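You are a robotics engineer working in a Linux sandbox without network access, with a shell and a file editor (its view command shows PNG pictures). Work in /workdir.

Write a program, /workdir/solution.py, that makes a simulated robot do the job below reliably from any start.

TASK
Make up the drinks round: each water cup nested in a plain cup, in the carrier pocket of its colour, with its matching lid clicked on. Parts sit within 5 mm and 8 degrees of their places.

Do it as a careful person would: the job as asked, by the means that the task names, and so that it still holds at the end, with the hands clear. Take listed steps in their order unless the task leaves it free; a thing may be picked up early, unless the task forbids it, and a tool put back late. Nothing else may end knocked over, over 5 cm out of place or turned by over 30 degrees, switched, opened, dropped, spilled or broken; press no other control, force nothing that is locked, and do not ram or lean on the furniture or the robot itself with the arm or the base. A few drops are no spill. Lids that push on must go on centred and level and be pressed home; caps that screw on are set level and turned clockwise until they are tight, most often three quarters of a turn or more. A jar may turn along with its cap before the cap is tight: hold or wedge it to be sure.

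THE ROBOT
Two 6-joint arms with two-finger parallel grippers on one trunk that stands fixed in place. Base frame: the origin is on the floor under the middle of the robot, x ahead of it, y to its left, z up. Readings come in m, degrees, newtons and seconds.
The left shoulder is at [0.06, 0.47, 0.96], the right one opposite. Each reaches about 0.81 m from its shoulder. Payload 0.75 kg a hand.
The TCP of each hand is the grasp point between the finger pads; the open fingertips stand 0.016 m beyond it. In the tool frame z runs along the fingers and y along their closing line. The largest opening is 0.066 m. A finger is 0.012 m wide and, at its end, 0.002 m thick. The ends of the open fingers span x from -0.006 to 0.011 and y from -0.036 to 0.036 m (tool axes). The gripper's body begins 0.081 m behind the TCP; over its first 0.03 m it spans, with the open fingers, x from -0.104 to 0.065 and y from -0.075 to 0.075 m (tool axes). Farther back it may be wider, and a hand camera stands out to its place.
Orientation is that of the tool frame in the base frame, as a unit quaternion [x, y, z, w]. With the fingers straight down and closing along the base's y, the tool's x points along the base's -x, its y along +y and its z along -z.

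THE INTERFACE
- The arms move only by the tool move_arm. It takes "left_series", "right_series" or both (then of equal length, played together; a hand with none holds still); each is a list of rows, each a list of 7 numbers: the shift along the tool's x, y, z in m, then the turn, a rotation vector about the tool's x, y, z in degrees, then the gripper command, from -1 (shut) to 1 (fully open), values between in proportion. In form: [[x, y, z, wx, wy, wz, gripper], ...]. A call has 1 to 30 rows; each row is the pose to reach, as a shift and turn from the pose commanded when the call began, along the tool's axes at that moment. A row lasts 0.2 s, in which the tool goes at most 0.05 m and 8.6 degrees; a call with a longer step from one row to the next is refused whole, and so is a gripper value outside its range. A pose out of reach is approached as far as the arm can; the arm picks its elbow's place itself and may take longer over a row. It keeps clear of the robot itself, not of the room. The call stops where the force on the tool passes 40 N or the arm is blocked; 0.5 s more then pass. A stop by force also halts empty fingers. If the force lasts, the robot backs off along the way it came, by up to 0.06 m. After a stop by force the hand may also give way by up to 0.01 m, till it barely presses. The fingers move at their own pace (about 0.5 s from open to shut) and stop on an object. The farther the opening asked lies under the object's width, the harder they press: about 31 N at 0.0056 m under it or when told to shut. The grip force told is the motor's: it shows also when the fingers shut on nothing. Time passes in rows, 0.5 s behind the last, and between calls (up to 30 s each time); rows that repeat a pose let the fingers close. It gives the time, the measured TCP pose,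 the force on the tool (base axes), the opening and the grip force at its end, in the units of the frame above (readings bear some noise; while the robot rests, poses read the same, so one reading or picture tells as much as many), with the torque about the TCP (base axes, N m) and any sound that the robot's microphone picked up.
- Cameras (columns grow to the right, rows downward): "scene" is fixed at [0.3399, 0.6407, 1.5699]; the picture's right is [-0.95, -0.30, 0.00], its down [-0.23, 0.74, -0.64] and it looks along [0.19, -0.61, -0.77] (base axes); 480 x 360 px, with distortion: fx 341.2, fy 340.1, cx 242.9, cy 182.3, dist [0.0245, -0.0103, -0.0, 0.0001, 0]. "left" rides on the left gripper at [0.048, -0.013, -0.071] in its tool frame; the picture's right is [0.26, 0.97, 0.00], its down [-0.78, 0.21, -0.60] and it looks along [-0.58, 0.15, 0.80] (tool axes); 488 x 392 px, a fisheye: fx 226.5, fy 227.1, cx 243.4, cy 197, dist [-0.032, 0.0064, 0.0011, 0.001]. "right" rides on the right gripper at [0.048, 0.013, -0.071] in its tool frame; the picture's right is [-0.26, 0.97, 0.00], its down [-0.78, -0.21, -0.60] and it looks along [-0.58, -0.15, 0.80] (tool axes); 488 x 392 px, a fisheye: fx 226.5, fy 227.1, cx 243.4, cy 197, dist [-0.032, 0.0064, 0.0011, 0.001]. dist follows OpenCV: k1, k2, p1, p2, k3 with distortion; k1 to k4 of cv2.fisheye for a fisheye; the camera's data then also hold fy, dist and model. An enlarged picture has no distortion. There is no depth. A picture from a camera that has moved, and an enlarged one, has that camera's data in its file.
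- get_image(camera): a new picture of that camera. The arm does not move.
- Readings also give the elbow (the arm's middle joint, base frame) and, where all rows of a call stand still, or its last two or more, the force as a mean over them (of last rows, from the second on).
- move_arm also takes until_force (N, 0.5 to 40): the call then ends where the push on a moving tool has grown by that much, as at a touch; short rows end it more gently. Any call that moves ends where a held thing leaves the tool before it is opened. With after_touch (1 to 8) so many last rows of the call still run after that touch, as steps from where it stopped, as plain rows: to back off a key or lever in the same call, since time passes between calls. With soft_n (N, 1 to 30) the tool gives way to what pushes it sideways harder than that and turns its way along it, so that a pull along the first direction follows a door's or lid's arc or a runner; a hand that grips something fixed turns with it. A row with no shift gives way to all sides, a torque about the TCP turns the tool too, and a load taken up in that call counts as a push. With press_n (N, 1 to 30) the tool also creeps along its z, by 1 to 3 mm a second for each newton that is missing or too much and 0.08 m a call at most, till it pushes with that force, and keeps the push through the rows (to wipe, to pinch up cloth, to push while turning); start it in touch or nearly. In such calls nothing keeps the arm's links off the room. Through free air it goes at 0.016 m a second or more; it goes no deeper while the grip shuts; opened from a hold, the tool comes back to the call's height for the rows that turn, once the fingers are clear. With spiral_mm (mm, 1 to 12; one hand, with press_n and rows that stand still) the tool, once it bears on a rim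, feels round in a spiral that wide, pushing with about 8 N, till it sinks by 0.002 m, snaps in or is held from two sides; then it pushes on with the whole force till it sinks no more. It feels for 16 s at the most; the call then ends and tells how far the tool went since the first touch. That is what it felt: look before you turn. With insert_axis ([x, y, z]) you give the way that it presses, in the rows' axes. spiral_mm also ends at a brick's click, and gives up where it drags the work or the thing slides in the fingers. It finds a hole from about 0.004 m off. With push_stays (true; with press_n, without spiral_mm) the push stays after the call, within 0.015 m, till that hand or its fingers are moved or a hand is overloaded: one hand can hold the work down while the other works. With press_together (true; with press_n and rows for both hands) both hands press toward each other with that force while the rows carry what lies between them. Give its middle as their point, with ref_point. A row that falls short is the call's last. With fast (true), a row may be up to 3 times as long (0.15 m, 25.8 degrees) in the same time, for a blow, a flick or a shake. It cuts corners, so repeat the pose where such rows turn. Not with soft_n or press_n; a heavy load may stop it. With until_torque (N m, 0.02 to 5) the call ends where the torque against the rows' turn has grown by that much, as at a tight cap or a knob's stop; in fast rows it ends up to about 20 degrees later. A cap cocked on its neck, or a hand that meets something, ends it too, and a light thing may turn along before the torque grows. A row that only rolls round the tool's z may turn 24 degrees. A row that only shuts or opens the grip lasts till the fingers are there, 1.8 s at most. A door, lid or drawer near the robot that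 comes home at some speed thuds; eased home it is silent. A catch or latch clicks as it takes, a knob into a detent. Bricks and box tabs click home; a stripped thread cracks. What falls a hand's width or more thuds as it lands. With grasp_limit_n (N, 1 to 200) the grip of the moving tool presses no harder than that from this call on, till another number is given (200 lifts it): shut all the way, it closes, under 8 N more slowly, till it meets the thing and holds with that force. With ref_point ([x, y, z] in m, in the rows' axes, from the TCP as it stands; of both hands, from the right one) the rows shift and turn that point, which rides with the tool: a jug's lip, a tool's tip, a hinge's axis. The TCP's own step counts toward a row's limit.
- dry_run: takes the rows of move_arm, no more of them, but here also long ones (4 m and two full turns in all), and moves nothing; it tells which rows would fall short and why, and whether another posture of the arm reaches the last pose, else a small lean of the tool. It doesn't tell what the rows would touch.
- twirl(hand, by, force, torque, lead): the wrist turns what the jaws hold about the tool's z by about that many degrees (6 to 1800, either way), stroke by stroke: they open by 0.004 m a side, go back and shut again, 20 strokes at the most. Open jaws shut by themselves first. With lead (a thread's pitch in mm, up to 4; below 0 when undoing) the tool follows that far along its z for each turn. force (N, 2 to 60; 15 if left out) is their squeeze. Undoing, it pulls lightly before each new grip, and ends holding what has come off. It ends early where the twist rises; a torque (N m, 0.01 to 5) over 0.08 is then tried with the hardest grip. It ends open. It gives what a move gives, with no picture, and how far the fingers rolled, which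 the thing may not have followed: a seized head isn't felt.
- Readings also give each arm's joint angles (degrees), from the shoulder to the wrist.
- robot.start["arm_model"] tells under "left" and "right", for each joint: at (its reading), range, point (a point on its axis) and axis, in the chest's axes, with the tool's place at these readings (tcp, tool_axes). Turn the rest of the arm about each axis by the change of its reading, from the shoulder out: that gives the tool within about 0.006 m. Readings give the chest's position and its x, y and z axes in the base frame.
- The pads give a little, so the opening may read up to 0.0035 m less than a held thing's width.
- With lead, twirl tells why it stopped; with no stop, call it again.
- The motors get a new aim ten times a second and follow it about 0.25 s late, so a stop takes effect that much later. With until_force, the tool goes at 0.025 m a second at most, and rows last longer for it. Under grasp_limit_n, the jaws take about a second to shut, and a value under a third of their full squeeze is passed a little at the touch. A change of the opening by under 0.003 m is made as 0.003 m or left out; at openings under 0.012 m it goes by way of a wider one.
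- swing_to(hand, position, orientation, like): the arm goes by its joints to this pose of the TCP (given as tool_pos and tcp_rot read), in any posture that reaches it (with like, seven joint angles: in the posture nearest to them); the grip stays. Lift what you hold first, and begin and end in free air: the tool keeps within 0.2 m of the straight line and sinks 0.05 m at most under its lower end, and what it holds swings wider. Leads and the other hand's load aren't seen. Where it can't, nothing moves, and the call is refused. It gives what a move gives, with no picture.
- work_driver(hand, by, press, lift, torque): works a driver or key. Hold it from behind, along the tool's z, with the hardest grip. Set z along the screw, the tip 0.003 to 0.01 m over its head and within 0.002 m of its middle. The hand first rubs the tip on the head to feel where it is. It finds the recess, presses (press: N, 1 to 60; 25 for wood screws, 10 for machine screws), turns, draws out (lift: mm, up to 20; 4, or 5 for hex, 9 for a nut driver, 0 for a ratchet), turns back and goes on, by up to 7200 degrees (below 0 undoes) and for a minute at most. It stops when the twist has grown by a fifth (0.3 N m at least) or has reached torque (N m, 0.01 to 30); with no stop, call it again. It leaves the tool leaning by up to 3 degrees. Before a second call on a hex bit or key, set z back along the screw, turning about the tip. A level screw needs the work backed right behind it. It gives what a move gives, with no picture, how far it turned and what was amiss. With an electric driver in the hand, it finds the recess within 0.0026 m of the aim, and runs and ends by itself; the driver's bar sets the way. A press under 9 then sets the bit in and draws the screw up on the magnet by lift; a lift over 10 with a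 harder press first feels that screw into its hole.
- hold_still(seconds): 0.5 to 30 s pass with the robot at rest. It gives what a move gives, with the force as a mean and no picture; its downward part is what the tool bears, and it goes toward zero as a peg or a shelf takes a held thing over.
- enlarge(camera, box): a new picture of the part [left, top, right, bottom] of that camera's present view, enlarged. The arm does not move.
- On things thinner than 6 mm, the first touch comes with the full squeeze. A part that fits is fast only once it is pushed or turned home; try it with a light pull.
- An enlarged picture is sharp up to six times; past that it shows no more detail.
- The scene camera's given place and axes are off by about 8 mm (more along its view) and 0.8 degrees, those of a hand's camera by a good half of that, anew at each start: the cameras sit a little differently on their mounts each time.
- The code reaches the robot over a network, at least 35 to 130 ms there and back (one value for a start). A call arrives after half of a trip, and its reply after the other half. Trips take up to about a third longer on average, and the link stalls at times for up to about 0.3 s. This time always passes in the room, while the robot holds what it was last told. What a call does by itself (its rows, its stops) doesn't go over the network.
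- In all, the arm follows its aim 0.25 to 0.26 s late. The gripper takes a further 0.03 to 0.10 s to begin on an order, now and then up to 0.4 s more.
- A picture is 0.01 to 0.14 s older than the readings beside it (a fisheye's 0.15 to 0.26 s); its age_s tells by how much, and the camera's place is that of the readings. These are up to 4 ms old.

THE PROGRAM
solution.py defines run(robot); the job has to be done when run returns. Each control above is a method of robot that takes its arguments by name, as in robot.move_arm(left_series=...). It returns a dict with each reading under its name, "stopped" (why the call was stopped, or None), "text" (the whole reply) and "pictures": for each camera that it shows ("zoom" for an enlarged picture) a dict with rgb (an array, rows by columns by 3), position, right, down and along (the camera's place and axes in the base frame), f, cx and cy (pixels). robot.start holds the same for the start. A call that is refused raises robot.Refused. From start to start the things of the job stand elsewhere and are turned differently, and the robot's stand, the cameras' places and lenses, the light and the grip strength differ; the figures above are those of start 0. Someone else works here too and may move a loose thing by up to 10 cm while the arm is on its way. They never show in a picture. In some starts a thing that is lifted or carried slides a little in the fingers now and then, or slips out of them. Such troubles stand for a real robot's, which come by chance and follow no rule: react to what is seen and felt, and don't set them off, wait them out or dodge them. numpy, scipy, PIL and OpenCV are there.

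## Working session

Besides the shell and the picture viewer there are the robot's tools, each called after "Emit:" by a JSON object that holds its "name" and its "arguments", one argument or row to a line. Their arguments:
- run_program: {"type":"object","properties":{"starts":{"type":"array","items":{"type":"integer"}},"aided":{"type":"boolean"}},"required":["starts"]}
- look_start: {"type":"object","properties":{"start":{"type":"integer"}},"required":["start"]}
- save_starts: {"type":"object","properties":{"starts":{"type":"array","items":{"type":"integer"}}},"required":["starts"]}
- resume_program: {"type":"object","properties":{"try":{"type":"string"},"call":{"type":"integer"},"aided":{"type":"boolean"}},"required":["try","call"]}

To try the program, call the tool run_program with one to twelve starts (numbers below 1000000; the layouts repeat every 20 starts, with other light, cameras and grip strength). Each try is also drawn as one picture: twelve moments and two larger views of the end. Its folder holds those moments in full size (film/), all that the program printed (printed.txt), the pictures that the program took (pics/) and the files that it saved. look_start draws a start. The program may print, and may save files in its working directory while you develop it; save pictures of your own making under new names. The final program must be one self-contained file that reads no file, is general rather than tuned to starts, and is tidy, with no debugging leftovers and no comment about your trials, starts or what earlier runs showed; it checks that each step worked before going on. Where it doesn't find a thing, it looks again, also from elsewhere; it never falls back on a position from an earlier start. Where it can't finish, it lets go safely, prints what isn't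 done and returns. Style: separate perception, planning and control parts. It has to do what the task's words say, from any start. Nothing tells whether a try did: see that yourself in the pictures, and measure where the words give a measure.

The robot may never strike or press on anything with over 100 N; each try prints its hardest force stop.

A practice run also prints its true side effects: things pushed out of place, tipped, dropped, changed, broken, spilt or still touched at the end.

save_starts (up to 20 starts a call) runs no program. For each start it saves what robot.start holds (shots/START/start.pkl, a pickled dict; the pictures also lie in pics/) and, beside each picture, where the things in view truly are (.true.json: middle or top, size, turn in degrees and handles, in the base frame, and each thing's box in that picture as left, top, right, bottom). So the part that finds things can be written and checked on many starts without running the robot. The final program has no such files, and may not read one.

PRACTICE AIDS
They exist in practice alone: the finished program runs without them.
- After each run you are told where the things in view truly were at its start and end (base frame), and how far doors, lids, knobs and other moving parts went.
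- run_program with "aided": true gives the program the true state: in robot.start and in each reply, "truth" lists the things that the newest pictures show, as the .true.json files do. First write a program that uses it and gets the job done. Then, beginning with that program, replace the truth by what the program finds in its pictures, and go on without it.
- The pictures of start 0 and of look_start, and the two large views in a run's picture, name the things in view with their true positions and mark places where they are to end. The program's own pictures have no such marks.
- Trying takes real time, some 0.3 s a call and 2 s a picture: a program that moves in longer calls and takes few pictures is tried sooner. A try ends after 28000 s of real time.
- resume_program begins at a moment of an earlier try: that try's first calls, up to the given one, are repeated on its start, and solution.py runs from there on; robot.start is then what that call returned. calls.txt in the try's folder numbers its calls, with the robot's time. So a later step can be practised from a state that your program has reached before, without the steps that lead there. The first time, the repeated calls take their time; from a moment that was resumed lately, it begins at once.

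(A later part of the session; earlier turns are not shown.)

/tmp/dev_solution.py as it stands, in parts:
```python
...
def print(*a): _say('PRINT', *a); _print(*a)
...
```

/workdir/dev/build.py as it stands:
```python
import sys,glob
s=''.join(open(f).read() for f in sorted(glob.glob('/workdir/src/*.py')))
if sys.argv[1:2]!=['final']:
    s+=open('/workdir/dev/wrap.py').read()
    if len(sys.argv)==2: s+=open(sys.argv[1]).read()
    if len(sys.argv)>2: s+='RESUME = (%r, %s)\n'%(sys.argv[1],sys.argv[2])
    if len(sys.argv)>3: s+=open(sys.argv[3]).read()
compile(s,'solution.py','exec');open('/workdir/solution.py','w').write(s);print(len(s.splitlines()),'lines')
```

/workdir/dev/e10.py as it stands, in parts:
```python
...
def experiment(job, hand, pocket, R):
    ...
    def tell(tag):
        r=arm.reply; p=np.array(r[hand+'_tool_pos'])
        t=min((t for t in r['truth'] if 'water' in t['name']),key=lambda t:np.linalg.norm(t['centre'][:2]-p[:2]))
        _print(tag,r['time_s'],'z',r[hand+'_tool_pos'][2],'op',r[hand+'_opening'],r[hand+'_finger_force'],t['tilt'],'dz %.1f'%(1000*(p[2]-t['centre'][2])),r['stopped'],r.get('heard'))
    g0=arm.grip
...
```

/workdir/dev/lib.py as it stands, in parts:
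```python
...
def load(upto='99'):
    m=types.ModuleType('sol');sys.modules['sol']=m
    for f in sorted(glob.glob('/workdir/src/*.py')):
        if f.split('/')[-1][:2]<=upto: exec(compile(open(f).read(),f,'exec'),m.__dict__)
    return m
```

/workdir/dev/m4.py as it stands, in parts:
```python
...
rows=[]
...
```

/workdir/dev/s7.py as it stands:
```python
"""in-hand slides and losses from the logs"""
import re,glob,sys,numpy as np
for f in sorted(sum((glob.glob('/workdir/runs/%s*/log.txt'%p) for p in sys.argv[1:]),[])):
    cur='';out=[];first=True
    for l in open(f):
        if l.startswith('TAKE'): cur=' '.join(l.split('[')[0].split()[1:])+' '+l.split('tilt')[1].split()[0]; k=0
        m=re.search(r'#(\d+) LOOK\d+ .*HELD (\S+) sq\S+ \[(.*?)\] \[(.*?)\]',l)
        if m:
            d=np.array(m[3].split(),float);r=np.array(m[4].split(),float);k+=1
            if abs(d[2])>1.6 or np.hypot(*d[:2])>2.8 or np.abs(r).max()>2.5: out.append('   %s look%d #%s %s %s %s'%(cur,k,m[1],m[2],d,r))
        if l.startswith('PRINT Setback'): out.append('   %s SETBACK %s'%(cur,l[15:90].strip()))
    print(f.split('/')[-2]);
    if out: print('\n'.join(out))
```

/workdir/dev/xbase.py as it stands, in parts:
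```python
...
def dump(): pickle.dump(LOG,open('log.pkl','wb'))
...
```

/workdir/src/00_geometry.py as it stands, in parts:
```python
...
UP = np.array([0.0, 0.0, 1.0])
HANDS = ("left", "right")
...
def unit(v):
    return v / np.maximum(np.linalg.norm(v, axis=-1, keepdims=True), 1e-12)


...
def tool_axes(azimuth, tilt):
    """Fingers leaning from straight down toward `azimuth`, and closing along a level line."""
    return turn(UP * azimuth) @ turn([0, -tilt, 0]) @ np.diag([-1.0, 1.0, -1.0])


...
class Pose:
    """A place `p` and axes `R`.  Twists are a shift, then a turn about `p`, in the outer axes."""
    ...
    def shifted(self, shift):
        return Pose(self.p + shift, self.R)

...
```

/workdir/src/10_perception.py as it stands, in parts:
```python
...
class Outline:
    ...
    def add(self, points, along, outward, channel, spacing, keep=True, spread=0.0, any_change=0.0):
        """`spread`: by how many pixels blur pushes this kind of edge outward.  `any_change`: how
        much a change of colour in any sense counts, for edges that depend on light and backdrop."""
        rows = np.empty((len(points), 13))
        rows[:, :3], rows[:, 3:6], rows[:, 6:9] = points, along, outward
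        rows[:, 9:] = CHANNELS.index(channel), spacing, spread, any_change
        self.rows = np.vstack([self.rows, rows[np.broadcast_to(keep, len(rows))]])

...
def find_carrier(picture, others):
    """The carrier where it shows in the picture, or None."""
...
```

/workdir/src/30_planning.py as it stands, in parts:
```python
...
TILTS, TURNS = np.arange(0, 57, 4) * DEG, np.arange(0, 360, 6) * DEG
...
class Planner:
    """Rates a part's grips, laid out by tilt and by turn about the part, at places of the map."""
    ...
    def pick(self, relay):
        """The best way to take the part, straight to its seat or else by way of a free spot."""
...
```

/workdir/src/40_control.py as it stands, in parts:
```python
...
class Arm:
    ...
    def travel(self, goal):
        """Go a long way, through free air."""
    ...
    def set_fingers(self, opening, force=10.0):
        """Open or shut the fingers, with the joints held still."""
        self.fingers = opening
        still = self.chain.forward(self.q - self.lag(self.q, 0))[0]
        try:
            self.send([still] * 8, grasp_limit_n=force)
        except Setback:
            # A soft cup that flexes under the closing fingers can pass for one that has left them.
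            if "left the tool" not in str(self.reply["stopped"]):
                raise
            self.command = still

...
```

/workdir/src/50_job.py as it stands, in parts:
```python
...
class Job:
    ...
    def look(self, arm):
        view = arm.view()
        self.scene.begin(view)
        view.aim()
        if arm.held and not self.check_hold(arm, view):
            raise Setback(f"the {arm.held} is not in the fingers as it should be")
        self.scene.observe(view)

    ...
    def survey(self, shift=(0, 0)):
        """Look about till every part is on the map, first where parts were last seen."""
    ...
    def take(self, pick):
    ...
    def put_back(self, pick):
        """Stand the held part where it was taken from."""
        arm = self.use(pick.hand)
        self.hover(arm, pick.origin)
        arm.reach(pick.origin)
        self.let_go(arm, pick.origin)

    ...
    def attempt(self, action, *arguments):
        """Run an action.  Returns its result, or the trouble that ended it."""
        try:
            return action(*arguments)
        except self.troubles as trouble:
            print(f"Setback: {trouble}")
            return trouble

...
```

Emit:
{"name": "resume_program", "arguments": {
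  "try": "031_start59",
  "call": 151,
  "aided": true
}}

```text
start 59: the program ran to its end; ended at 498 s after 100 calls; force stops 0; side effects: none; picture: runs/033_start59/film.png
truly, at the start (base frame, m): cup carrier middle [0.548, 0.06, 0.771], turned -90.0 degrees; plain cup middle [0.609, 0.286, 0.786], turned 116.0 degrees; water cup middle [0.517, -0.277, 0.786], turned 95.0 degrees; plain cup middle [0.372, 0.278, 0.786], turned -100.0 degrees; water cup middle [0.369, -0.266, 0.786], turned 5.0 degrees; plain cup middle [0.615, 0.398, 0.786], turned -16.0 degrees; water cup middle [0.626, -0.267, 0.786], turned -110.0 degrees; plain cup middle [0.462, 0.388, 0.786], turned -18.0 degrees; water cup middle [0.595, -0.182, 0.786], turned 86.0 degrees; cup lid middle [0.395, 0.015, 0.763], turned -90.0 degrees; cup lid middle [0.395, 0.195, 0.763], turned -90.0 degrees; cup lid middle [0.468, -0.135, 0.763], turned -92.0 degrees; cup lid middle [0.395, 0.105, 0.763], turned -90.0 degrees; drinks tray middle [0.503, 0.06, 0.754], turned -90.0 degrees
truly, at the end (base frame, m): cup carrier middle [0.548, 0.06, 0.771], turned -90.0 degrees; plain cup middle [0.593, 0.013, 0.79], turned 91.0 degrees; water cup middle [0.359, -0.073, 0.788], turned 136.0 degrees; plain cup middle [0.502, 0.107, 0.79], turned -112.0 degrees; water cup middle [0.593, 0.013, 0.803], turned -107.0 degrees; plain cup middle [0.596, 0.106, 0.79], turned -47.0 degrees; water cup middle [0.626, -0.267, 0.786], turned -110.0 degrees; plain cup middle [0.501, 0.013, 0.79], turned -54.0 degrees; water cup middle [0.595, -0.182, 0.786], turned 86.0 degrees; cup lid middle [0.395, 0.015, 0.763], turned -90.0 degrees; cup lid middle [0.395, 0.195, 0.763], turned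 -90.0 degrees; cup lid middle [0.468, -0.135, 0.763], turned -92.0 degrees; cup lid middle [0.395, 0.105, 0.763], turned -90.0 degrees; drinks tray middle [0.503, 0.06, 0.754], turned -90.0 degrees
shut 295.2 z 0.8153 op 0.0528 6.6 0 dz 29.3 None None
up 298.7 z 0.9169 op 0.0521 7.5 0 dz 28.9 None None
back 304.8 z 0.9166 op 0.0521 7.8 0 dz 29.6 None None
shut 321.1 z 0.8161 op 0.0524 7.9 5 dz 28.1 None None
up 324.5 z 0.9203 op 0.0517 7.1 5 dz 28.3 None None
back 330.6 z 0.9208 op 0.0517 7.3 5 dz 27.8 None None
shut 344.8 z 0.8151 op 0.0517 7.5 4 dz 26.1 None None
up 348.2 z 0.9236 op 0.0513 7.5 3 dz 30.6 None None
back 354.8 z 0.9215 op 0.0513 7.7 3 dz 30.5 None None
shut 371.3 z 0.8164 op 0.0524 7.1 6 dz 28.4 None None
up 375.3 z 0.925 op 0.0528 7.8 9 dz 33.0 None None
back 381.9 z 0.9211 op 0.0524 7.2 9 dz 33.1 None None
shut 398.7 z 0.819 op 0.0536 7.0 4 dz 30.0 None None
up 402.1 z 0.9236 op 0.0524 7.5 4 dz 30.6 None None
back 408.5 z 0.9241 op 0.0524 7.3 5 dz 30.1 None None
shut 428.1 z 0.8153 op 0.0524 7.8 6 dz 27.3 None None
up 431.6 z 0.9199 op 0.0521 7.0 6 dz 26.9 None None
back 438.0 z 0.9207 op 0.0521 7.6 6 dz 26.7 None None
shut 453.6 z 0.8174 op 0.0524 6.6 6 dz 29.4 None None
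up 457.0 z 0.923 op 0.0517 7.5 6 dz 29.0 None None
back 463.1 z 0.9214 op 0.0517 7.6 6 dz 29.4 None None
shut 477.5 z 0.8189 op 0.0521 6.9 6 dz 29.9 None None
up 480.9 z 0.9252 op 0.0517 7.3 6 dz 30.2 None None
back 487.8 z 0.9228 op 0.0517 7.1 6 dz 30.8 None None
calls 251 looks 17 robot time 497.6 wall 454
```

```bash
cd /workdir/dev; sed -n 15,45p ../src/00_geometry.py; cat > e11.py <<'E'
MAX_SETBACKS=30
import json
_g0=grip_on
def grip_on(thing,tilt):
    if thing.kind=='cup' and thing.colour!='white':
        axes=tool_axes(0,tilt); return Pose(0.061*UP-axes@np.array([0.0045,0,0.001]),axes)
    return _g0(thing,tilt)
_c0=closing; FORCE=[10.]
def closing(thing): return (0.04,FORCE[0]) if thing.kind=='lid' else _c0(thing)
def fresh(job,R):
    job.find_carrier(); job.survey(); scene=job.scene; rows=[]; bad=set()
    def state(arm,kind,near):
        r=arm.reply; p=np.array(r[arm.hand+'_tool_pos'])
        ts=[t for t in r['truth'] if kind in t['name']]
        if not ts: return None
        t=min(ts,key=lambda t:np.linalg.norm(t['centre']-p))
        return [round(1000*(p[2]-t['centre'][2]),1),t['tilt'],r[arm.hand+'_opening']]
    for k in range(22):
        kind='water' if k%4==3 else 'lid'; FORCE[0]=(5.,10.,20.,10.)[k%4]
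        picks=[]
        for t in scene.loose:
            if kind in str(t) and str(t) not in bad:
                P=Planner(scene,t,0); P.arrivals={h:np.zeros((len(TILTS),len(TURNS))) for h in HANDS}; picks.append(P.pick(False))
        picks=[p for p in picks if np.isfinite(p.cost)]
        if not picks: continue
        last=getattr(job,'_hand',None); pick=job.pick=min(picks,key=lambda p:p.cost+2*(p.hand!=last)); job._hand=pick.hand; arm=job.arms[pick.hand]; n0=R.n; rec=[str(pick.thing),FORCE[0],round(np.degrees(np.arccos(-pick.grip.R[2,2])))]
        try:
            job.take(pick)
            f=arm.frame; side=np.cross(UP,unit((f.p-arm.chain.shoulder)*[1,1,0]))*np.sign(arm.chain.shoulder[1])*-1
            arm.travel(f.shifted(0.12*side)); arm.travel(f); job.look(arm); rec.append('ok')
            n1=R.n; job.put_back(pick)
        except (Setback,R.Refused) as e:
            rec.append(str(e)[-70:]); n1=R.n; bad.add(str(pick.thing)); job.attempt(job.recover)
            if job.holder: job.attempt(job.put_back,pick)
        tr=[]
        for n,name,kw,r in _CALLS:
            if n0<n<=n1 and pick.hand+'_series' in kw and (tr or 'grasp_limit_n' in kw):
                a=type('A',(),dict(reply=r,hand=pick.hand)); tr.append(state(a,kind,None))
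        rows.append(rec+[tr]); json.dump(rows,open('slides.json','w'))
E
python3 build.py e11.py
```

```text
# Geometry: poses, the parts' and the hand's dimensions, the arm's kinematics
# ======================================================================================

DEG = math.pi / 180
UP = np.array([0.0, 0.0, 1.0])
HANDS = ("left", "right")
COLOURS = ("red", "green", "blue", "yellow")

TRAY_Z = 0.755
CUP_HEIGHT, CUP_FOOT, CUP_MOUTH = 0.062, 0.0223, 0.030  # radii of the wall, low and high
RIM_RADIUS, RIM_BEAD = 0.0296, 0.0009
LID_HEIGHT, LID_RADIUS, BOSS_RADIUS, SIP_RADIUS = 0.017, 0.0326, 0.0243, 0.0175
SKIRT_HEIGHT, FLANGE_HEIGHT, FLANGE_RADIUS = 0.0031, 0.006, 0.0307
CARRIER_HEIGHT, CARRIER_HALF = 0.032, 0.094
POCKET_OFFSET, POCKET_RADIUS, DOT_OFFSET, DOT_RADIUS = 0.046, 0.029, 0.080, 0.009
CORNERS = np.array([[1.0, 1, 0], [-1, 1, 0], [-1, -1, 0], [1, -1, 0]])
# Height of each layer's foot over what it sits in: plain cup, water cup, lid.
LAYERS, SEAT_HEIGHTS = (0, 1, 2), (0.004, 0.013, 0.058)

OPENING, PAD_GIVE = 0.066, 0.002  # a held part is that much wider than the opening reads
# Corners of a finger in the tool frame, with y counted outward from its tip.
TIP_FRONT, TIP_BACK = np.array([0.0111, 0.0, 0.0150]), np.array([0.0001, -0.0002, 0.0147])
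FINGER_HEEL, FINGER_KNEE = np.array([-0.0229, 0.0061, -0.05]), np.array([0.0195, 0.0184, -0.03])
FINGER_ROOT = np.array([[0.022, 0.018, -0.03], [0.028, 0.03, -0.037], [0.028, 0.044, -0.05],
                        [0.02, 0.044, -0.075], [-0.03, 0.006, -0.075], [-0.03, 0.04, -0.075]])


def unit(v):
    return v / np.maximum(np.linalg.norm(v, axis=-1, keepdims=True), 1e-12)


2020 lines
```

Emit:
{"name": "run_program", "arguments": {
  "starts": [59,45,47,48,51,55,56,70],
  "aided": true
}}

```text
start 59: the program ran to its end; ended at 722 s after 403 calls; force stops 0; side effects: none; picture: runs/034_start59/film.png
truly, at the start (base frame, m): cup carrier middle [0.548, 0.06, 0.771], turned -90.0 degrees; plain cup middle [0.609, 0.286, 0.786], turned 116.0 degrees; water cup middle [0.517, -0.277, 0.786], turned 95.0 degrees; plain cup middle [0.372, 0.278, 0.786], turned -100.0 degrees; water cup middle [0.369, -0.266, 0.786], turned 5.0 degrees; plain cup middle [0.615, 0.398, 0.786], turned -16.0 degrees; water cup middle [0.626, -0.267, 0.786], turned -110.0 degrees; plain cup middle [0.462, 0.388, 0.786], turned -18.0 degrees; water cup middle [0.595, -0.182, 0.786], turned 86.0 degrees; cup lid middle [0.395, 0.015, 0.763], turned -90.0 degrees; cup lid middle [0.395, 0.195, 0.763], turned -90.0 degrees; cup lid middle [0.468, -0.135, 0.763], turned -92.0 degrees; cup lid middle [0.395, 0.105, 0.763], turned -90.0 degrees; drinks tray middle [0.503, 0.06, 0.754], turned -90.0 degrees
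truly, at the end (base frame, m): cup carrier middle [0.548, 0.06, 0.771], turned -90.0 degrees; plain cup middle [0.609, 0.286, 0.786], turned 116.0 degrees; water cup middle [0.521, -0.278, 0.786], turned 93.0 degrees; plain cup middle [0.372, 0.278, 0.786], turned -100.0 degrees; water cup middle [0.37, -0.266, 0.786], turned 5.0 degrees; plain cup middle [0.615, 0.398, 0.786], turned -16.0 degrees; water cup middle [0.626, -0.267, 0.786], turned -110.0 degrees; plain cup middle [0.462, 0.388, 0.786], turned -18.0 degrees; water cup middle [0.595, -0.182, 0.786], turned 86.0 degrees; cup lid middle [0.395, 0.015, 0.763], turned -90.0 degrees; cup lid middle [0.395, 0.195, 0.763], turned -90.0 degrees; cup lid middle [0.468, -0.131, 0.763], turned -111.0 degrees; cup lid middle [0.395, 0.105, 0.763], turned -90.0 degrees; drinks tray middle [0.503, 0.06, 0.754], turned -90.0 degrees; drinks leaflet middle [0.816, 0.124, 0.883], turned -92.0 degrees
calls 403 looks 139 robot time 722.0 wall 802

start 45: the program ran to its end; ended at 720 s after 409 calls; force stops 0; side effects: none; picture: runs/034_start45/film.png
truly, at the start (base frame, m): cup carrier middle [0.482, -0.073, 0.771], turned -92.0 degrees; plain cup middle [0.543, 0.145, 0.786], turned -75.0 degrees; water cup middle [0.332, -0.371, 0.786], turned -166.0 degrees; plain cup middle [0.423, 0.253, 0.786], turned 167.0 degrees; water cup middle [0.426, -0.334, 0.786], turned -39.0 degrees; plain cup middle [0.455, 0.148, 0.786], turned -107.0 degrees; water cup middle [0.54, -0.406, 0.786], turned -12.0 degrees; plain cup middle [0.34, 0.229, 0.786], turned 178.0 degrees; water cup middle [0.503, -0.226, 0.786], turned 93.0 degrees; cup lid middle [0.328, -0.113, 0.763], turned -92.0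 degrees; cup lid middle [0.334, 0.067, 0.763], turned -92.0 degrees; cup lid middle [0.313, -0.278, 0.763], turned -92.0 degrees; cup lid middle [0.331, -0.023, 0.763], turned -92.0 degrees; drinks tray middle [0.437, -0.072, 0.754], turned -92.0 degrees
truly, at the end (base frame, m): cup carrier middle [0.482, -0.073, 0.771], turned -92.0 degrees; plain cup middle [0.543, 0.145, 0.786], turned -75.0 degrees; water cup middle [0.332, -0.371, 0.786], turned -166.0 degrees; plain cup middle [0.423, 0.253, 0.786], turned 167.0 degrees; water cup middle [0.426, -0.333, 0.786], turned -39.0 degrees; plain cup middle [0.455, 0.148, 0.786], turned -107.0 degrees; water cup middle [0.54, -0.406, 0.786], turned -12.0 degrees; plain cup middle [0.34, 0.229, 0.786], turned 178.0 degrees; water cup middle [0.501, -0.228, 0.786], turned 94.0 degrees; cup lid middle [0.328, -0.113, 0.763], turned -92.0 degrees; cup lid middle [0.334, 0.067, 0.763], turned -92.0 degrees; cup lid middle [0.313, -0.278, 0.763], turned -92.0 degrees; cup lid middle [0.329, -0.028, 0.763], turned -91.0 degrees; drinks tray middle [0.437, -0.072, 0.754], turned -92.0 degrees; drinks leaflet middle [0.763, -0.166, 0.883], turned -84.0 degrees
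calls 409 looks 141 robot time 720.1 wall 838

start 47: the program ran to its end; ended at 732 s after 405 calls; force stops 0; side effects: none; picture: runs/034_start47/film.png
truly, at the start (base frame, m): cup carrier middle [0.535, -0.115, 0.771], turned -91.0 degrees; plain cup middle [0.568, 0.085, 0.786], turned -91.0 degrees; water cup middle [0.43, -0.445, 0.786], turned 93.0 degrees; plain cup middle [0.593, 0.22, 0.786], turned -140.0 degrees; water cup middle [0.377, -0.346, 0.786], turned -26.0 degrees; plain cup middle [0.383, 0.104, 0.786], turned 11.0 degrees; water cup middle [0.533, -0.397, 0.786], turned -177.0 degrees; plain cup middle [0.389, 0.223, 0.786], turned -34.0 degrees; water cup middle [0.556, -0.283, 0.786], turned 80.0 degrees; cup lid middle [0.381, -0.158, 0.763], turned -91.0 degrees; cup lid middle [0.384, 0.022, 0.763], turned -91.0 degrees; cup lid middle [0.38, -0.248, 0.763], turned -91.0 degrees; cup lid middle [0.382, -0.068, 0.763], turned -91.0 degrees; drinks tray middle [0.49, -0.114, 0.754], turned -91.0 degrees
truly, at the end (base frame, m): cup carrier middle [0.535, -0.115, 0.771], turned -91.0 degrees; plain cup middle [0.568, 0.085, 0.786], turned -91.0 degrees; water cup middle [0.43, -0.445, 0.786], turned 93.0 degrees; plain cup middle [0.593, 0.221, 0.786], turned -140.0 degrees; water cup middle [0.377, -0.345, 0.786], turned -26.0 degrees; plain cup middle [0.383, 0.104, 0.786], turned 11.0 degrees; water cup middle [0.533, -0.397, 0.786], turned -177.0 degrees; plain cup middle [0.389, 0.223, 0.786], turned -34.0 degrees; water cup middle [0.556, -0.287, 0.786], turned 80.0 degrees; cup lid middle [0.381, -0.158, 0.763], turned -91.0 degrees; cup lid middle [0.384, 0.022, 0.763], turned -91.0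 degrees; cup lid middle [0.38, -0.248, 0.763], turned -91.0 degrees; cup lid middle [0.386, -0.067, 0.763], turned -87.0 degrees; drinks tray middle [0.49, -0.114, 0.754], turned -91.0 degrees; drinks leaflet middle [0.801, -0.089, 0.883], turned -89.0 degrees
calls 405 looks 142 robot time 732.0 wall 846

start 48: the program ran to its end; ended at 732 s after 409 calls; force stops 0; side effects: none; picture: runs/034_start48/film.png
truly, at the start (base frame, m): cup carrier middle [0.532, -0.083, 0.771], turned -91.0 degrees; plain cup middle [0.589, 0.095, 0.786], turned 1.0 degrees; water cup middle [0.349, -0.354, 0.786], turned 106.0 degrees; plain cup middle [0.561, 0.235, 0.786], turned 75.0 degrees; water cup middle [0.517, -0.388, 0.786], turned -96.0 degrees; plain cup middle [0.446, 0.119, 0.786], turned -91.0 degrees; water cup middle [0.614, -0.384, 0.786], turned -63.0 degrees; plain cup middle [0.465, 0.239, 0.786], turned -42.0 degrees; water cup middle [0.612, -0.23, 0.786], turned -86.0 degrees; cup lid middle [0.378, -0.125, 0.763], turned -91.0 degrees; cup lid middle [0.382, 0.055, 0.763], turned -91.0 degrees; cup lid middle [0.377, -0.215, 0.763], turned -91.0 degrees; cup lid middle [0.38, -0.035, 0.763], turned -91.0 degrees; drinks tray middle [0.487, -0.082, 0.754], turned -91.0 degrees
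truly, at the end (base frame, m): cup carrier middle [0.532, -0.083, 0.771], turned -91.0 degrees; plain cup middle [0.589, 0.095, 0.786], turned 1.0 degrees; water cup middle [0.349, -0.354, 0.786], turned 106.0 degrees; plain cup middle [0.561, 0.235, 0.786], turned 75.0 degrees; water cup middle [0.518, -0.389, 0.786], turned -89.0 degrees; plain cup middle [0.446, 0.119, 0.786], turned -91.0 degrees; water cup middle [0.614, -0.384, 0.786], turned -63.0 degrees; plain cup middle [0.465, 0.239, 0.786], turned -42.0 degrees; water cup middle [0.612, -0.23, 0.786], turned -86.0 degrees; cup lid middle [0.379, -0.123, 0.763], turned -90.0 degrees; cup lid middle [0.382, 0.055, 0.763], turned -91.0 degrees; cup lid middle [0.377, -0.215, 0.763], turned -91.0 degrees; cup lid middle [0.385, -0.032, 0.763], turned -83.0 degrees; drinks tray middle [0.487, -0.082, 0.754], turned -91.0 degrees; drinks leaflet middle [0.82, -0.081, 0.883], turned -102.0 degrees
calls 409 looks 143 robot time 731.7 wall 880

start 51: the program ran to its end; ended at 726 s after 405 calls; force stops 0; side effects: none; picture: runs/034_start51/film.png
truly, at the start (base frame, m): cup carrier middle [0.587, -0.072, 0.771], turned -90.0 degrees; plain cup middle [0.67, 0.08, 0.786], turned 10.0 degrees; water cup middle [0.453, -0.394, 0.786], turned 77.0 degrees; plain cup middle [0.674, 0.258, 0.786], turned 98.0 degrees; water cup middle [0.54, -0.236, 0.786], turned -11.0 degrees; plain cup middle [0.541, 0.126, 0.786], turned -90.0 degrees; water cup middle [0.598, -0.356, 0.786], turned -55.0 degrees; plain cup middle [0.411, 0.169, 0.786], turned 128.0 degrees; water cup middle [0.643, -0.256, 0.786], turned -22.0 degrees; cup lid middle [0.434, -0.118, 0.763], turned -90.0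 degrees; cup lid middle [0.433, 0.062, 0.763], turned -90.0 degrees; cup lid middle [0.422, -0.27, 0.763], turned 84.0 degrees; cup lid middle [0.434, -0.028, 0.763], turned -90.0 degrees; drinks tray middle [0.542, -0.072, 0.754], turned -90.0 degrees
truly, at the end (base frame, m): cup carrier middle [0.587, -0.072, 0.771], turned -90.0 degrees; plain cup middle [0.67, 0.08, 0.786], turned 10.0 degrees; water cup middle [0.453, -0.394, 0.786], turned 77.0 degrees; plain cup middle [0.674, 0.258, 0.786], turned 98.0 degrees; water cup middle [0.54, -0.236, 0.786], turned -11.0 degrees; plain cup middle [0.541, 0.126, 0.786], turned -90.0 degrees; water cup middle [0.598, -0.357, 0.786], turned -55.0 degrees; plain cup middle [0.411, 0.169, 0.786], turned 128.0 degrees; water cup middle [0.643, -0.256, 0.786], turned -22.0 degrees; cup lid middle [0.43, -0.196, 0.763], turned -90.0 degrees; cup lid middle [0.433, 0.062, 0.763], turned -90.0 degrees; cup lid middle [0.422, -0.27, 0.763], turned 84.0 degrees; cup lid middle [0.436, -0.028, 0.763], turned -89.0 degrees; drinks tray middle [0.542, -0.072, 0.754], turned -90.0 degrees; drinks leaflet middle [0.859, -0.127, 0.883], turned -100.0 degrees
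calls 405 looks 139 robot time 725.4 wall 785

start 55: the program ran to its end; ended at 756 s after 426 calls; force stops 0; side effects: none; picture: runs/034_start55/film.png
truly, at the start (base frame, m): cup carrier middle [0.487, -0.005, 0.771], turned -90.0 degrees; plain cup middle [0.563, 0.212, 0.786], turned -153.0 degrees; water cup middle [0.319, -0.22, 0.786], turned -91.0 degrees; plain cup middle [0.545, 0.338, 0.786], turned 149.0 degrees; water cup middle [0.42, -0.175, 0.786], turned -86.0 degrees; plain cup middle [0.326, 0.24, 0.786], turned -55.0 degrees; water cup middle [0.499, -0.3, 0.786], turned -118.0 degrees; plain cup middle [0.43, 0.302, 0.786], turned -145.0 degrees; water cup middle [0.563, -0.184, 0.786], turned 65.0 degrees; cup lid middle [0.325, -0.336, 0.763], turned -68.0 degrees; cup lid middle [0.335, 0.131, 0.763], turned -90.0 degrees; cup lid middle [0.324, -0.048, 0.763], turned -66.0 degrees; cup lid middle [0.334, 0.041, 0.763], turned -90.0 degrees; drinks tray middle [0.442, -0.005, 0.754], turned -90.0 degrees
truly, at the end (base frame, m): cup carrier middle [0.487, -0.005, 0.771], turned -90.0 degrees; plain cup middle [0.563, 0.212, 0.786], turned -153.0 degrees; water cup middle [0.319, -0.22, 0.786], turned -91.0 degrees; plain cup middle [0.545, 0.338, 0.786], turned 149.0 degrees; water cup middle [0.421, -0.175, 0.786], turned -86.0 degrees; plain cup middle [0.325, 0.238, 0.786], turned -55.0 degrees; water cup middle [0.499, -0.301, 0.786], turned -118.0 degrees; plain cup middle [0.43, 0.302, 0.786], turned -145.0 degrees; water cup middle [0.563, -0.184, 0.786], turned 65.0 degrees; cup lid middle [0.335, 0.131, 0.763], turned -90.0 degrees; cup lid middle [0.325, -0.049, 0.763], turned -62.0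 degrees; cup lid middle [0.329, 0.037, 0.763], turned -93.0 degrees; drinks tray middle [0.442, -0.005, 0.754], turned -90.0 degrees; drinks leaflet middle [0.773, -0.038, 0.883], turned -96.0 degrees
calls 426 looks 147 robot time 756.1 wall 847

start 56: the program ran to its end; ended at 715 s after 394 calls; force stops 0; side effects: none; picture: runs/034_start56/film.png
truly, at the start (base frame, m): cup carrier middle [0.481, 0.149, 0.771], turned 179.0 degrees; plain cup middle [0.509, 0.29, 0.786], turned -89.0 degrees; water cup middle [0.339, -0.141, 0.786], turned 139.0 degrees; plain cup middle [0.543, 0.409, 0.786], turned 122.0 degrees; water cup middle [0.454, -0.097, 0.786], turned -7.0 degrees; plain cup middle [0.356, 0.325, 0.786], turned 150.0 degrees; water cup middle [0.438, -0.252, 0.786], turned 131.0 degrees; plain cup middle [0.384, 0.416, 0.786], turned 99.0 degrees; water cup middle [0.544, -0.09, 0.786], turned 122.0 degrees; cup lid middle [0.331, 0.042, 0.763], turned -89.0 degrees; cup lid middle [0.327, 0.222, 0.763], turned -89.0 degrees; cup lid middle [0.333, -0.048, 0.763], turned -89.0 degrees; cup lid middle [0.329, 0.132, 0.763], turned -89.0 degrees; drinks tray middle [0.438, 0.089, 0.754], turned -89.0 degrees; drinks leaflet middle [0.768, 0.09, 0.883], turned -90.0 degrees
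truly, at the end (base frame, m): cup carrier middle [0.481, 0.149, 0.771], turned 179.0 degrees; plain cup middle [0.509, 0.29, 0.786], turned -89.0 degrees; water cup middle [0.339, -0.141, 0.786], turned 139.0 degrees; plain cup middle [0.543, 0.409, 0.786], turned 122.0 degrees; water cup middle [0.455, -0.097, 0.786], turned -7.0 degrees; plain cup middle [0.356, 0.325, 0.786], turned 150.0 degrees; water cup middle [0.441, -0.252, 0.786], turned 130.0 degrees; plain cup middle [0.384, 0.416, 0.786], turned 99.0 degrees; water cup middle [0.544, -0.09, 0.786], turned 122.0 degrees; cup lid middle [0.33, 0.043, 0.763], turned 85.0 degrees; cup lid middle [0.324, 0.224, 0.763], turned -94.0 degrees; cup lid middle [0.333, -0.048, 0.763], turned -89.0 degrees; cup lid middle [0.354, 0.114, 0.763], turned -94.0 degrees; drinks tray middle [0.438, 0.089, 0.754], turned -89.0 degrees
Setback: the left arm was stopped: left hand out of reach, approached as far as the arm can
Setback: the left arm was stopped: left hand out of reach, approached as far as the arm can
calls 394 looks 128 robot time 715.0 wall 856

start 70: the program ran to its end; ended at 688 s after 391 calls; force stops 0; side effects: none; picture: runs/034_start70/film.png
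truly, at the start (base frame, m): cup carrier middle [0.586, -0.052, 0.771], turned -88.0 degrees; plain cup middle [0.617, 0.132, 0.786], turned -89.0 degrees; water cup middle [0.495, -0.341, 0.786], turned 130.0 degrees; plain cup middle [0.587, 0.279, 0.786], turned 46.0 degrees; water cup middle [0.54, -0.228, 0.786], turned 109.0 degrees; plain cup middle [0.523, 0.139, 0.786], turned -107.0 degrees; water cup middle [0.591, -0.35, 0.786], turned -116.0 degrees; plain cup middle [0.473, 0.285, 0.786], turned 90.0 degrees; water cup middle [0.654, -0.248, 0.786], turned -105.0 degrees; cup lid middle [0.435, -0.103, 0.763], turned -88.0 degrees; cup lid middle [0.415, 0.182, 0.763], turned -4.0 degrees; cup lid middle [0.439, -0.193, 0.763], turned -88.0 degrees; cup lid middle [0.432, -0.013, 0.763], turned -88.0 degrees; drinks tray middle [0.541, -0.054, 0.754], turned -88.0 degrees
truly, at the end (base frame, m): cup carrier middle [0.586, -0.052, 0.771], turned -88.0 degrees; plain cup middle [0.617, 0.133, 0.786], turned -89.0 degrees; water cup middle [0.496, -0.341, 0.786], turned 131.0 degrees; plain cup middle [0.587, 0.279, 0.786], turned 46.0 degrees; water cup middle [0.54, -0.228, 0.786], turned 109.0 degrees; plain cup middle [0.523, 0.139, 0.786], turned -107.0 degrees; water cup middle [0.59, -0.351, 0.786], turned -118.0 degrees; plain cup middle [0.473, 0.285, 0.786], turned 90.0 degrees; water cup middle [0.654, -0.248, 0.786], turned -105.0 degrees; cup lid middle [0.405, -0.068, 0.768], turned -66.0 degrees; cup lid middle [0.415, 0.182, 0.763], turned -4.0 degrees; cup lid middle [0.44, -0.192, 0.763], turned -88.0 degrees; cup lid middle [0.432, -0.013, 0.763], turned -88.0 degrees; drinks tray middle [0.541, -0.054, 0.754], turned -88.0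 degrees; drinks leaflet middle [0.853, -0.148, 0.883], turned -85.0 degrees
calls 391 looks 135 robot time 688.0 wall 832
```

```bash
cd /workdir/dev; cat > s9.py <<'E'
import json,glob,sys
for f in sorted(glob.glob('/workdir/runs/%s*/slides.json'%sys.argv[1])):
    rows=json.load(open(f)); print(f.split('/')[-2],len(rows))
    for k,r in enumerate(rows):
        tr=[t for t in r[4] if t]
        if not tr: print('  ',k,r[:4]); continue
        if r[3]!='ok' or max(t[0] for t in tr)-tr[0][0]>1.8 or max(t[1] for t in tr)>3: print('  ',k,*r[:4],tr)
E
python3 s9.py 034
```

```text
034_start45 22
   5 yellow lid 10.0 16 ok [[15.4, 0, 0.0502], [15.9, 0, 0.0502], [17.0, 1, 0.0493], [17.8, 1, 0.0493]]
   10 yellow lid 20.0 16 ok [[15.3, 1, 0.0499], [16.2, 1, 0.0499], [16.8, 1, 0.049], [20.5, 2, 0.0484]]
   12 yellow lid 5.0 16 ok [[15.8, 0, 0.0499], [16.4, 0, 0.0499], [17.5, 1, 0.0493], [18.0, 1, 0.0493]]
034_start47 22
   10 yellow lid 20.0 16 ok [[17.3, 0, 0.0498], [21.4, 2, 0.0488], [20.0, 2, 0.0488], [21.5, 2, 0.0488]]
034_start48 22
   19 blue water cup 10.0 16 ok [[32.5, 0, 0.053], [34.4, 3, 0.0525], [34.9, 2, 0.0525], [34.3, 3, 0.0525]]
034_start51 22
   0 ['red lid', 5.0, 16, 'the red lid has moved']
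   9 yellow lid 10.0 16 ok [[14.9, 0, 0.0503], [15.5, 0, 0.0503], [16.4, 0, 0.0503], [17.9, 2, 0.0488]]
   12 yellow lid 5.0 16 ok [[14.3, 0, 0.0507], [14.3, 0, 0.0507], [17.3, 1, 0.0499], [16.3, 2, 0.0499]]
034_start55 22
   3 None water cup 10.0 16 ok [[31.9, 0, 0.055], [116.5, 0, 0.055], [116.5, 0, 0.055], [115.8, 0, 0.055]]
   16 green lid 5.0 16 ok [[16.6, 0, 0.0502], [17.2, 0, 0.0502], [18.7, 1, 0.0496], [18.4, 1, 0.0496]]
034_start56 22Traceback (most recent call last):
  File "/workdir/dev/s9.py", line 7, in <module>
    if r[3]!='ok' or max(t[0] for t in tr)-tr[0][0]>1.8 or max(t[1] for t in tr)>3: print('  ',k,*r[:4],tr)
                     ~~~~~~~~~~~~~~~~~~~~~^~~~~~~~~
TypeError: unsupported operand type(s) for -: 'str' and 'str'
```

```bash
cd /workdir/dev; sed -i 's/tr=\[t for t in r\[4\] if t\]/tr=[t for t in r[-1] if t]/; s/r\[3\]!=.ok./r[3:-1]!=["ok"]/; s/\*r\[:4\],tr/*r[:-1],tr/' s9.py; python3 s9.py 034 | tail -n +14; grep -n "None water" ../runs/034_start55/log.txt | head; python3 s7.py 034_start55 034_start70 034_start56
```

```text
   3 None water cup 10.0 16 ok [[31.9, 0, 0.055], [116.5, 0, 0.055], [116.5, 0, 0.055], [115.8, 0, 0.055]]
   16 green lid 5.0 16 ok [[16.6, 0, 0.0502], [17.2, 0, 0.0502], [18.7, 1, 0.0496], [18.4, 1, 0.0496]]
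034_start56 22
   0 red lid 5.0 16 ok  was stopped: left hand out of reach, approached as far as the arm can [[16.6, 0, 0.0505], [16.7, 0, 0.0505], [17.1, 1, 0.0505], [16.4, 1, 0.0505], [17.9, 1, 0.0505], [19.4, 1, 0.0505]]
   1 ['green lid', 10.0, 16, 'the red lid is not in the fingers as it should be']
   8 ['yellow lid', 5.0, 16, 'the yellow lid has moved']
   18 blue lid 20.0 12 ok [[15.5, 0, 0.05], [17.4, 0, 0.05], [17.1, 0, 0.05], [17.1, 0, 0.05]]
   21 blue lid 10.0 12 ok [[16.7, 0, 0.0502], [18.0, 0, 0.0502], [18.5, 0, 0.0502], [17.8, 0, 0.0502]]
034_start59 22
   8 green lid 5.0 16 ok [[16.9, 0, 0.0505], [17.5, 0, 0.0505], [19.7, 1, 0.0502], [19.7, 0, 0.0502]]
   12 green lid 5.0 16 ok [[17.7, 1, 0.0498], [19.7, 1, 0.0494], [19.6, 1, 0.0494], [19.3, 1, 0.0494]]
   16 green lid 5.0 16 ok [[17.1, 0, 0.0502], [17.5, 0, 0.0502], [17.7, 0, 0.0502], [20.6, 1, 0.049]]
034_start70 22
   16 red lid 5.0 16 e held thing left the tool; the commanded pose is now the measured one [[14.0, 0, 0.0508], [14.7, 0, 0.0508], [98.9, 2, 0.0416]]
   18 green lid 20.0 16 ok [[15.0, 0, 0.0492], [16.0, 0, 0.0492], [17.2, 1, 0.0485], [17.7, 1, 0.0485]]
97:TAKE left None water cup [329. 239. 755.] pocket 0 tilt 16 cost 0.0
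034_start55
   right green lid 16 look2 #332 1.00 [ 0.8 -0.  -1.7] [ 0.3 -1.2 -0.5]
034_start56
   left red lid 16 SETBACK the left arm was stopped: left hand out of reach, approached as far as the
   left red lid 16 SETBACK the left arm was stopped: left hand out of reach, approached as far as the
034_start70
   right red lid 16 look2 #132 0.89 [ 1.   0.2 -1.3] [ 2.8 -0.2  2.2]
   right red lid 16 look2 #200 0.90 [ 0.7  0.2 -1.4] [ 1.6 -0.5  3. ]
   right green lid 16 look2 #333 0.87 [ 0.2  0.1 -2.4] [ 1.  -0.5  0.2]
```

```bash
cd /workdir/dev; cat s3.py; ls ../runs | cut -c1-3 | uniq -c | tail -22 | tr '\n' ' '; python3 s3.py 031 | tail -52 | cut -c1-170
```

```text
"""water-cup releases: tip clearance, and what moves in the opening call"""
from rl import *
rows=[]
for run in sorted(sum((glob.glob('/workdir/runs/%s_*'%a) for a in sys.argv[1:]),[])):
    D=pickle.load(open(run+'/dev.pkl','rb')); calls={c[0]:c for c in D['calls']}; prev=None
    for i,L in enumerate(D['looks']):
        job=S._loads(L['state'],Fake(L)); arm=job.arms[L['hand']]
        if prev and not arm.held:
            pj,pa,PL=prev
            k=[n for n in range(PL['n']+1,L['n']) if 'grasp_limit_n' in calls[n][2]]
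            if k:
                k=k[0]; lc=pa.frame@(UP*.031)
                near=lambda T,nm,p:min((t for t in T if t['name']==nm),key=lambda t:np.linalg.norm(np.array(t['centre'][:2])-p[:2]),default=None)
                w0,w1,p0,p1=[near(calls[m][3].get('truth',[]),n,lc) for n in('water cup','plain cup') for m in (k-1,k)]
                if all(x and np.linalg.norm(x['centre'][:2]-lc[:2])<.012 for x in (w0,w1,p0,p1)):
                    pa.read(calls[k-1][3]); f0=pa.frame; e=np.array(w0['centre'])-f0@(UP*.031)
                    tips=np.array([f0@pa.grip@on_finger(TIP_FRONT,s,pa.opening) for s in (-1,1)])+e
                    c0,c1=[near(calls[m][3]['truth'],'cup carrier',lc) for m in (k-1,k)]
                    d=lambda a,b:np.linalg.norm(np.array(a['centre'][:2])-b['centre'][:2])*1000 if a and b else np.nan
                    dy=lambda a,b:(b['yaw']-a['yaw']+180)%360-180
                    rows.append((run[-11:],k,np.degrees(np.arccos(-pa.grip.R[2,2])),(tips[:,2].min()-p0['centre'][2]-.031)*1000,(w0['centre'][2]-w1['centre'][2])*1000,d(w0,p0),w0['tilt'],p0['tilt'],dy(w0,w1),dy(p0,p1),d(w0,w1),d(c0,c1),pa.opening*1000,w1['centre'][2]*1000,(w0['yaw']-p0['yaw'])%360))
        prev=(job,arm,L) if arm.held and arm.held.kind=='cup' and arm.held.colour!='white' else None
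A=np.array([r[2:] for r in rows],float); print(len(A),'tilt tipclear fall offs wt pt wyaw pyaw wshift cshift opening z relyaw'); print(np.nanpercentile(A,[0,10,50,90,100],axis=0))
for r in sorted(rows,key=lambda r:-abs(r[8])-abs(r[9])-4*r[10])[:14]: print(*r[:2],np.array(r[2:],float))
pickle.dump(rows,open('/tmp/rel.pkl','wb'))
      6 013       4 014       6 015      12 016       4 017       4 018       8 019      12 020       1 021       1 022       1 023       1 024       1 025       1 026       1 027       1 028       2 029      12 030      12 031       1 032       1 033       8 034 47 tilt tipclear fall offs wt pt wyaw pyaw wshift cshift opening z relyaw
[[ 15.5  -0.5  -1.    0.    0.    0.   -1.    0.    0.    0.   52.6 801.   17. ]
 [ 16.    0.9   0.    0.    0.    0.   -1.    0.    0.    0.   52.8 802.   36.6]
 [ 31.    2.    0.    0.    0.    0.    0.    0.    1.    0.   54.1 803.  164. ]
 [ 47.2   3.7   2.    1.    1.    1.    1.    0.    1.4   0.   55.2 804.  295.6]
 [ 54.2   5.7   4.    1.4   2.    2.    2.    1.    2.    0.   55.6 805.  357. ]]
031_start51 262 [ 23.4   4.6   0.    1.    1.    1.    0.    1.    2.    0.   53.4 805.   24. ]
031_start58 132 [ 23.3   1.9   2.    1.    1.    1.    1.    0.    1.4   0.   52.8 802.  197. ]
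031_start59 124 [ 44.3   2.4   2.    1.    0.    0.    2.    0.    1.    0.   52.8 802.  160. ]
031_start75 122 [ 39.2   3.2   1.    0.    1.    1.   -1.    1.    1.    0.   53.6 803.   80. ]
031_start51 244 [ 31.6   2.1   0.    1.    2.    1.    0.    0.    1.4   0.   54.6 803.  262. ]
031_start52 157 [ 20.2   2.2   1.    0.    1.    1.    0.    0.    1.4   0.   54.6 803.   25. ]
031_start70 181 [ 54.2   3.3   0.    1.    1.    1.    0.    0.    1.4   0.   54.5 804.   74. ]
031_start57 134 [ 31.8   1.9   1.    0.    1.    1.    0.    0.    1.4   0.   53.6 802.  307. ]
031_start51 224 [ 35.6   3.9   1.    0.    1.    1.   -1.    0.    1.    0.   53.8 803.  109. ]
031_start52 135 [ 35.1   1.1   0.    1.    1.    1.    1.    0.    1.    0.   54.  803.  322. ]
031_start52 183 [ 48.8  -0.5   0.    0.    0.    0.    1.    0.    1.    0.   54.3 802.  197. ]
031_start56 125 [ 31.6   2.3   0.    1.    0.    0.   -1.    0.    1.    0.   52.6 804.   76. ]
031_start56 184 [ 35.1   2.1   0.    0.    1.    1.    0.    1.    1.    0.   52.9 804.  238. ]
031_start58 152 [ 15.9   1.3   0.    1.    0.    0.    1.    0.    1.    0.   54.4 802.  233. ]
```

```bash
cd /workdir; grep -v "stops so far" runs/034_start56/log.txt | cut -c1-210 | awk '/TAKE/{n++} n>=1 && n<=2' | head -50
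```

```text
TAKE left red lid [332.4  46.2 755. ] pocket 0 tilt 16 cost 0.0
   #18 l move n13 err [-1.  -0.8  1.1] [-0.2 -0.1  0.1] want [50.95, 44.59, -28.25, 1.24, -24.21, -3.94] miss [0.0, -0.3, 0.28, 0.26, -0.05, -0.03] F [-7.2, 10.8, 1.4]
  #19 LOOK6 l t38 [-2.3 -0.1  1. ] [0.2 0.2 0.1]  C:100 bwc:98 ywc:97 gl:100 yl:100 gwc:95 rl:100 
   #20 l move n11 err [0.6 0.9 1.7] [-0.2 -0.2  0. ] want [-0.07, 7.09, 1.98, 0.45, -9.22, -0.81] miss [-0.2, -0.19, -0.02, 0.41, 0.04, -0.44] F [2.0, -1.8, 4.4]
  #21 LOOK7 l t42 [-0.6  0.2 -0.3] [-0.  -0.2  0.2]  C:95 bwc:99 ywc:99 gl:100 yl:97 gwc:94 rl:100 
  steered z0.779 [-0.1  0.9  1.4] [-0.2 -0.3  0.2] q [55.6 33.1 93.9  5.5 38.  -1.8]
   #22 l move n6 err [ 0.  -0.3 -0.1] [ 0.  -0.  -0.1] want [0.2, 3.18, -0.0, -0.21, -2.85, 0.0] miss [0.05, 0.02, 0.0, -0.07, -0.03, 0.05] F [-3.5, 7.3, 4.8]
  #23 LOOK8 l t45 [-0.1  0.2 -0.4] [ 0. -0. -0.]  bwc:100 rwc:100 ywc:100 gl:100 yl:97 gwc:95 rl:98 
  steered z0.755 [-0.1 -0.1 -0.5] [ 0.1 -0.  -0.1] q [55.8 36.3 93.9  5.3 35.2 -1.7]
   #24 fingers 0.040 -> 0.0505 force 5.4 drift [-0.5  0.1  0.1]
   #25 l move n9 err [-0.1  1.  -2.5] [-0.   0.6  0.2] want [-0.0, -9.25, -2.97, -0.46, 12.22, 0.58] miss [-0.12, 0.53, -0.47, 0.0, 0.5, 0.08] F [-0.3, -0.4, -5.8]
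  #26 LOOK9 l t50 [ 0.3 -0.4  0.6] [-0.   0.  -0.1] HELD 0.94 sq0.005 [-0.   0.2  0.3] [ 0.1 -0.4 -0.3] C:100 bwc:98 ywc:98 yl:100 gwc:100 
   #27 l move n7 err [ 0.1 -0.4 -2.1] [-0.3  0.2  0. ] want [14.81, 2.52, -4.39, -5.28, 2.12, 17.91] miss [-0.11, 0.28, -0.1, 0.46, -0.02, -0.28] F [-5.0, 14.6, -0.2]
   #28 l move n7 err [ 0.6  0.7 -1.3] [-0.1  0.2  0.2] want [-14.7, -2.81, 4.49, 4.79, -2.1, -17.53] miss [-0.13, 0.34, -0.34, 0.17, 0.21, -0.04] F [8.2, -14.0, -1.4]
  #29 LOOK10 l t55 [ 0.1 -0.1  0.2] [-0.1  0.1  0. ] HELD 0.94 sq0.006 [-0.1  0.   0.1] [-0.1 -0.1  0.2] C:100 bwc:99 ywc:97 yl:100 gwc:100 
   #31 ODD {'left hand out of reach, approached as far as the arm can': 'row 11 (row 11: joint 6 at its end (1 is at the shoulder); short by 0.002 m and 4.0 degrees)'}
   #31 l move n33 err [-0.2  0.8 -0.8] [-0.2 -0.1 -4.7] want [1.22, 19.89, -36.67, -2.86, 47.06, 180.48] miss [0.27, -0.27, 0.63, -0.98, -0.59, -4.41] F [-11.3, 19.0, -1.3]
   #33 ODD {'left hand out of reach, approached as far as the arm can': 'row 2 (row 2: joint 6 at its end (1 is at the shoulder); short by 0.005 m and 4.0 degrees)'}
   #33 l move n1 err [ 1.1  1.9 -0.6] [-0.4 -0.4 -4.4] want [-0.22, -0.22, -0.53, 0.93, 0.61, 4.37] miss [0.04, -0.2, 0.42, -0.74, -0.72, -4.34] F [10.2, -17.7, -0.9]
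PRINT Setback: the left arm was stopped: left hand out of reach, approached as far as the arm can
   #35 ODD {'left hand out of reach, approached as far as the arm can': 'row 2 (row 2: joint 6 at its end (1 is at the shoulder); short by 0.005 m and 4.0 degrees)'}
   #35 l move n1 err [ 0.5  2.  -4. ] [-0.4 -0.2 -4.5] want [-0.06, -0.08, -0.59, 0.73, 0.91, 4.23] miss [0.05, 0.01, 0.72, -0.8, -1.05, -4.4] F [3.5, -5.8, -5.2]
PRINT Setback: the left arm was stopped: left hand out of reach, approached as far as the arm can
TAKE left green lid [334.2 -44.4 755. ] pocket 0 tilt 16 cost 0.0
   #38 l move n31 err [-1.8 -0.3 -1.1] [-0.   0.3 -0. ] want [4.01, -6.4, 10.67, 1.68, -35.58, -169.86] miss [0.01, -0.1, 0.36, 0.05, 0.03, -0.02] F [-10.4, 17.4, -1.3]
  #39 LOOK11 l t79 [ 0.2 -0.  -0.1] [-0. -0. -0.] HELD 0.25 sq0.006 [0. 0. 0.] [0. 0. 0.] C:100 bwc:99 ywc:97 yl:100 gwc:100 
```

```bash
cd /workdir/dev; python3 s7.py 015 016 017 018 019 020 | grep -E "^0|water" | cut -c1-120 | awk '/^0/{h=$0;next}{print h, $0}'; for r in 015 016 017 018 019 020; do echo -n "$r: "; cat ../runs/${r}_*/log.txt | grep -c "^TAKE.*water"; grep -h "pad, height = np.array(\[0.0045" ../runs/${r}_*/solution.py | sort | uniq -c;  done; grep -h -A6 "^def closing" ../runs/020_start33/solution.py
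```

```text
015_start10    right yellow water cup 24 look2 #222 0.84 [-1.   0.4  1.8] [-0.1 -0.5  0. ]
015_start11    right yellow water cup 24 look2 #212 0.85 [-0.8  0.2  1.9] [-0.3 -0.5 -0. ]
015_start12    right blue water cup 20 look1 #118 0.95 [3.1 1.2 1. ] [ 1.7 -3.   0. ]
015_start16    left red water cup 32 SETBACK something is in the way of the left hand
015_start16    left red water cup 32 look1 #108 0.88 [ 3.3  2.5 -3.6] [ 1.7 -1.4  0. ]
015_start16    right green water cup 16 look2 #129 1.00 [ 2.  -0.1  1. ] [ 0.  -2.6 -0. ]
016_start33    right red water cup 52 look2 #130 0.77 [ 0.1  3.  -1.2] [2.7 0.1 0. ]
016_start33    right red water cup 52 look3 #133 0.85 [-3.9  0.3 -0.8] [0.4 3.  0. ]
016_start35    right blue water cup 24 look1 #129 0.90 [ 1.2  0.6 -1.9] [ 0.4  0.1 -0. ]
016_start38    right red water cup 24 look2 #98 0.86 [-0.  -4.  -2.1] [-3.9  0.3  0. ]
020_start24    left red water cup 52 look3 #169 0.85 [0.6 0.2 0.2] [ 0.6 -2.8 -0. ]
020_start30    right yellow water cup 28 look1 #236 0.90 [ 2.1 -2.4 -0.5] [-0.8  0.   0. ]
020_start30    right yellow water cup 28 look2 #238 0.89 [-0.9  0.2  1.8] [-0.1 -0.6 -0. ]
020_start31    right yellow water cup 24 look3 #251 0.93 [ 0.7 -0.2 -1.8] [ 0.1  0.6 -0. ]
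020_start33    right blue water cup 32 look1 #116 0.99 [ 2.7  0.4 -2.3] [-0.1 -1.2 -0. ]
020_start33    right blue water cup 32 look3 #122 0.87 [-0.8  0.1  1.7] [-0.3 -0.7  0. ]
020_start34    right red water cup 44 look2 #147 1.00 [ 0.3 -3.6 -2.6] [-3.2  0.4 -0. ]
020_start34    right green water cup 28 look3 #189 0.86 [-0.7  0.5  1.7] [ 0.  -0.5  0. ]
020_start41    right yellow water cup 24 look3 #167 0.95 [ 0.7 -0.2 -1.7] [ 0.3  0.5 -0. ]
020_start42    right blue water cup 16 look1 #141 0.90 [ 0.7 -0.1  1.5] [-0.1 -3.3 -0. ]
020_start42    right yellow water cup 16 look2 #184 0.91 [ 0.5 -0.3 -2.1] [0.  0.6 0. ]
020_start42    right yellow water cup 16 look3 #186 0.93 [-0.6  0.3  2.1] [-0.1 -0.5 -0. ]
015: 28
      6         pad, height = np.array([0.0045, 0, 0.001 if thing.colour == "white" else 0.004]), 0.061
016: 48
     12         pad, height = np.array([0.0045, 0, 0.001 if thing.colour == "white" else 0.004]), 0.061
017: 0
      4         pad, height = np.array([0.0045, 0, 0.001 if thing.colour == "white" else 0.004]), 0.061
018: 0
      4         pad, height = np.array([0.0045, 0, 0.001 if thing.colour == "white" else 0.004]), 0.061
019: 0
      8         pad, height = np.array([0.0045, 0, 0.001 if thing.colour == "white" else 0.004]), 0.061
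020: 52
     12         pad, height = np.array([0.0045, 0, 0.001 if thing.colour == "white" else 0.004]), 0.061
def closing(thing):
    """The opening asked for, and the force allowed, to hold a part.  A plain cup is so soft that
    it is held by the opening alone: a set force would dent it."""
    if thing.kind == "lid":
        return 0.04, 10.0
    return (0.055, 10.0) if thing.colour == "white" else (0.047, 9.0)
```

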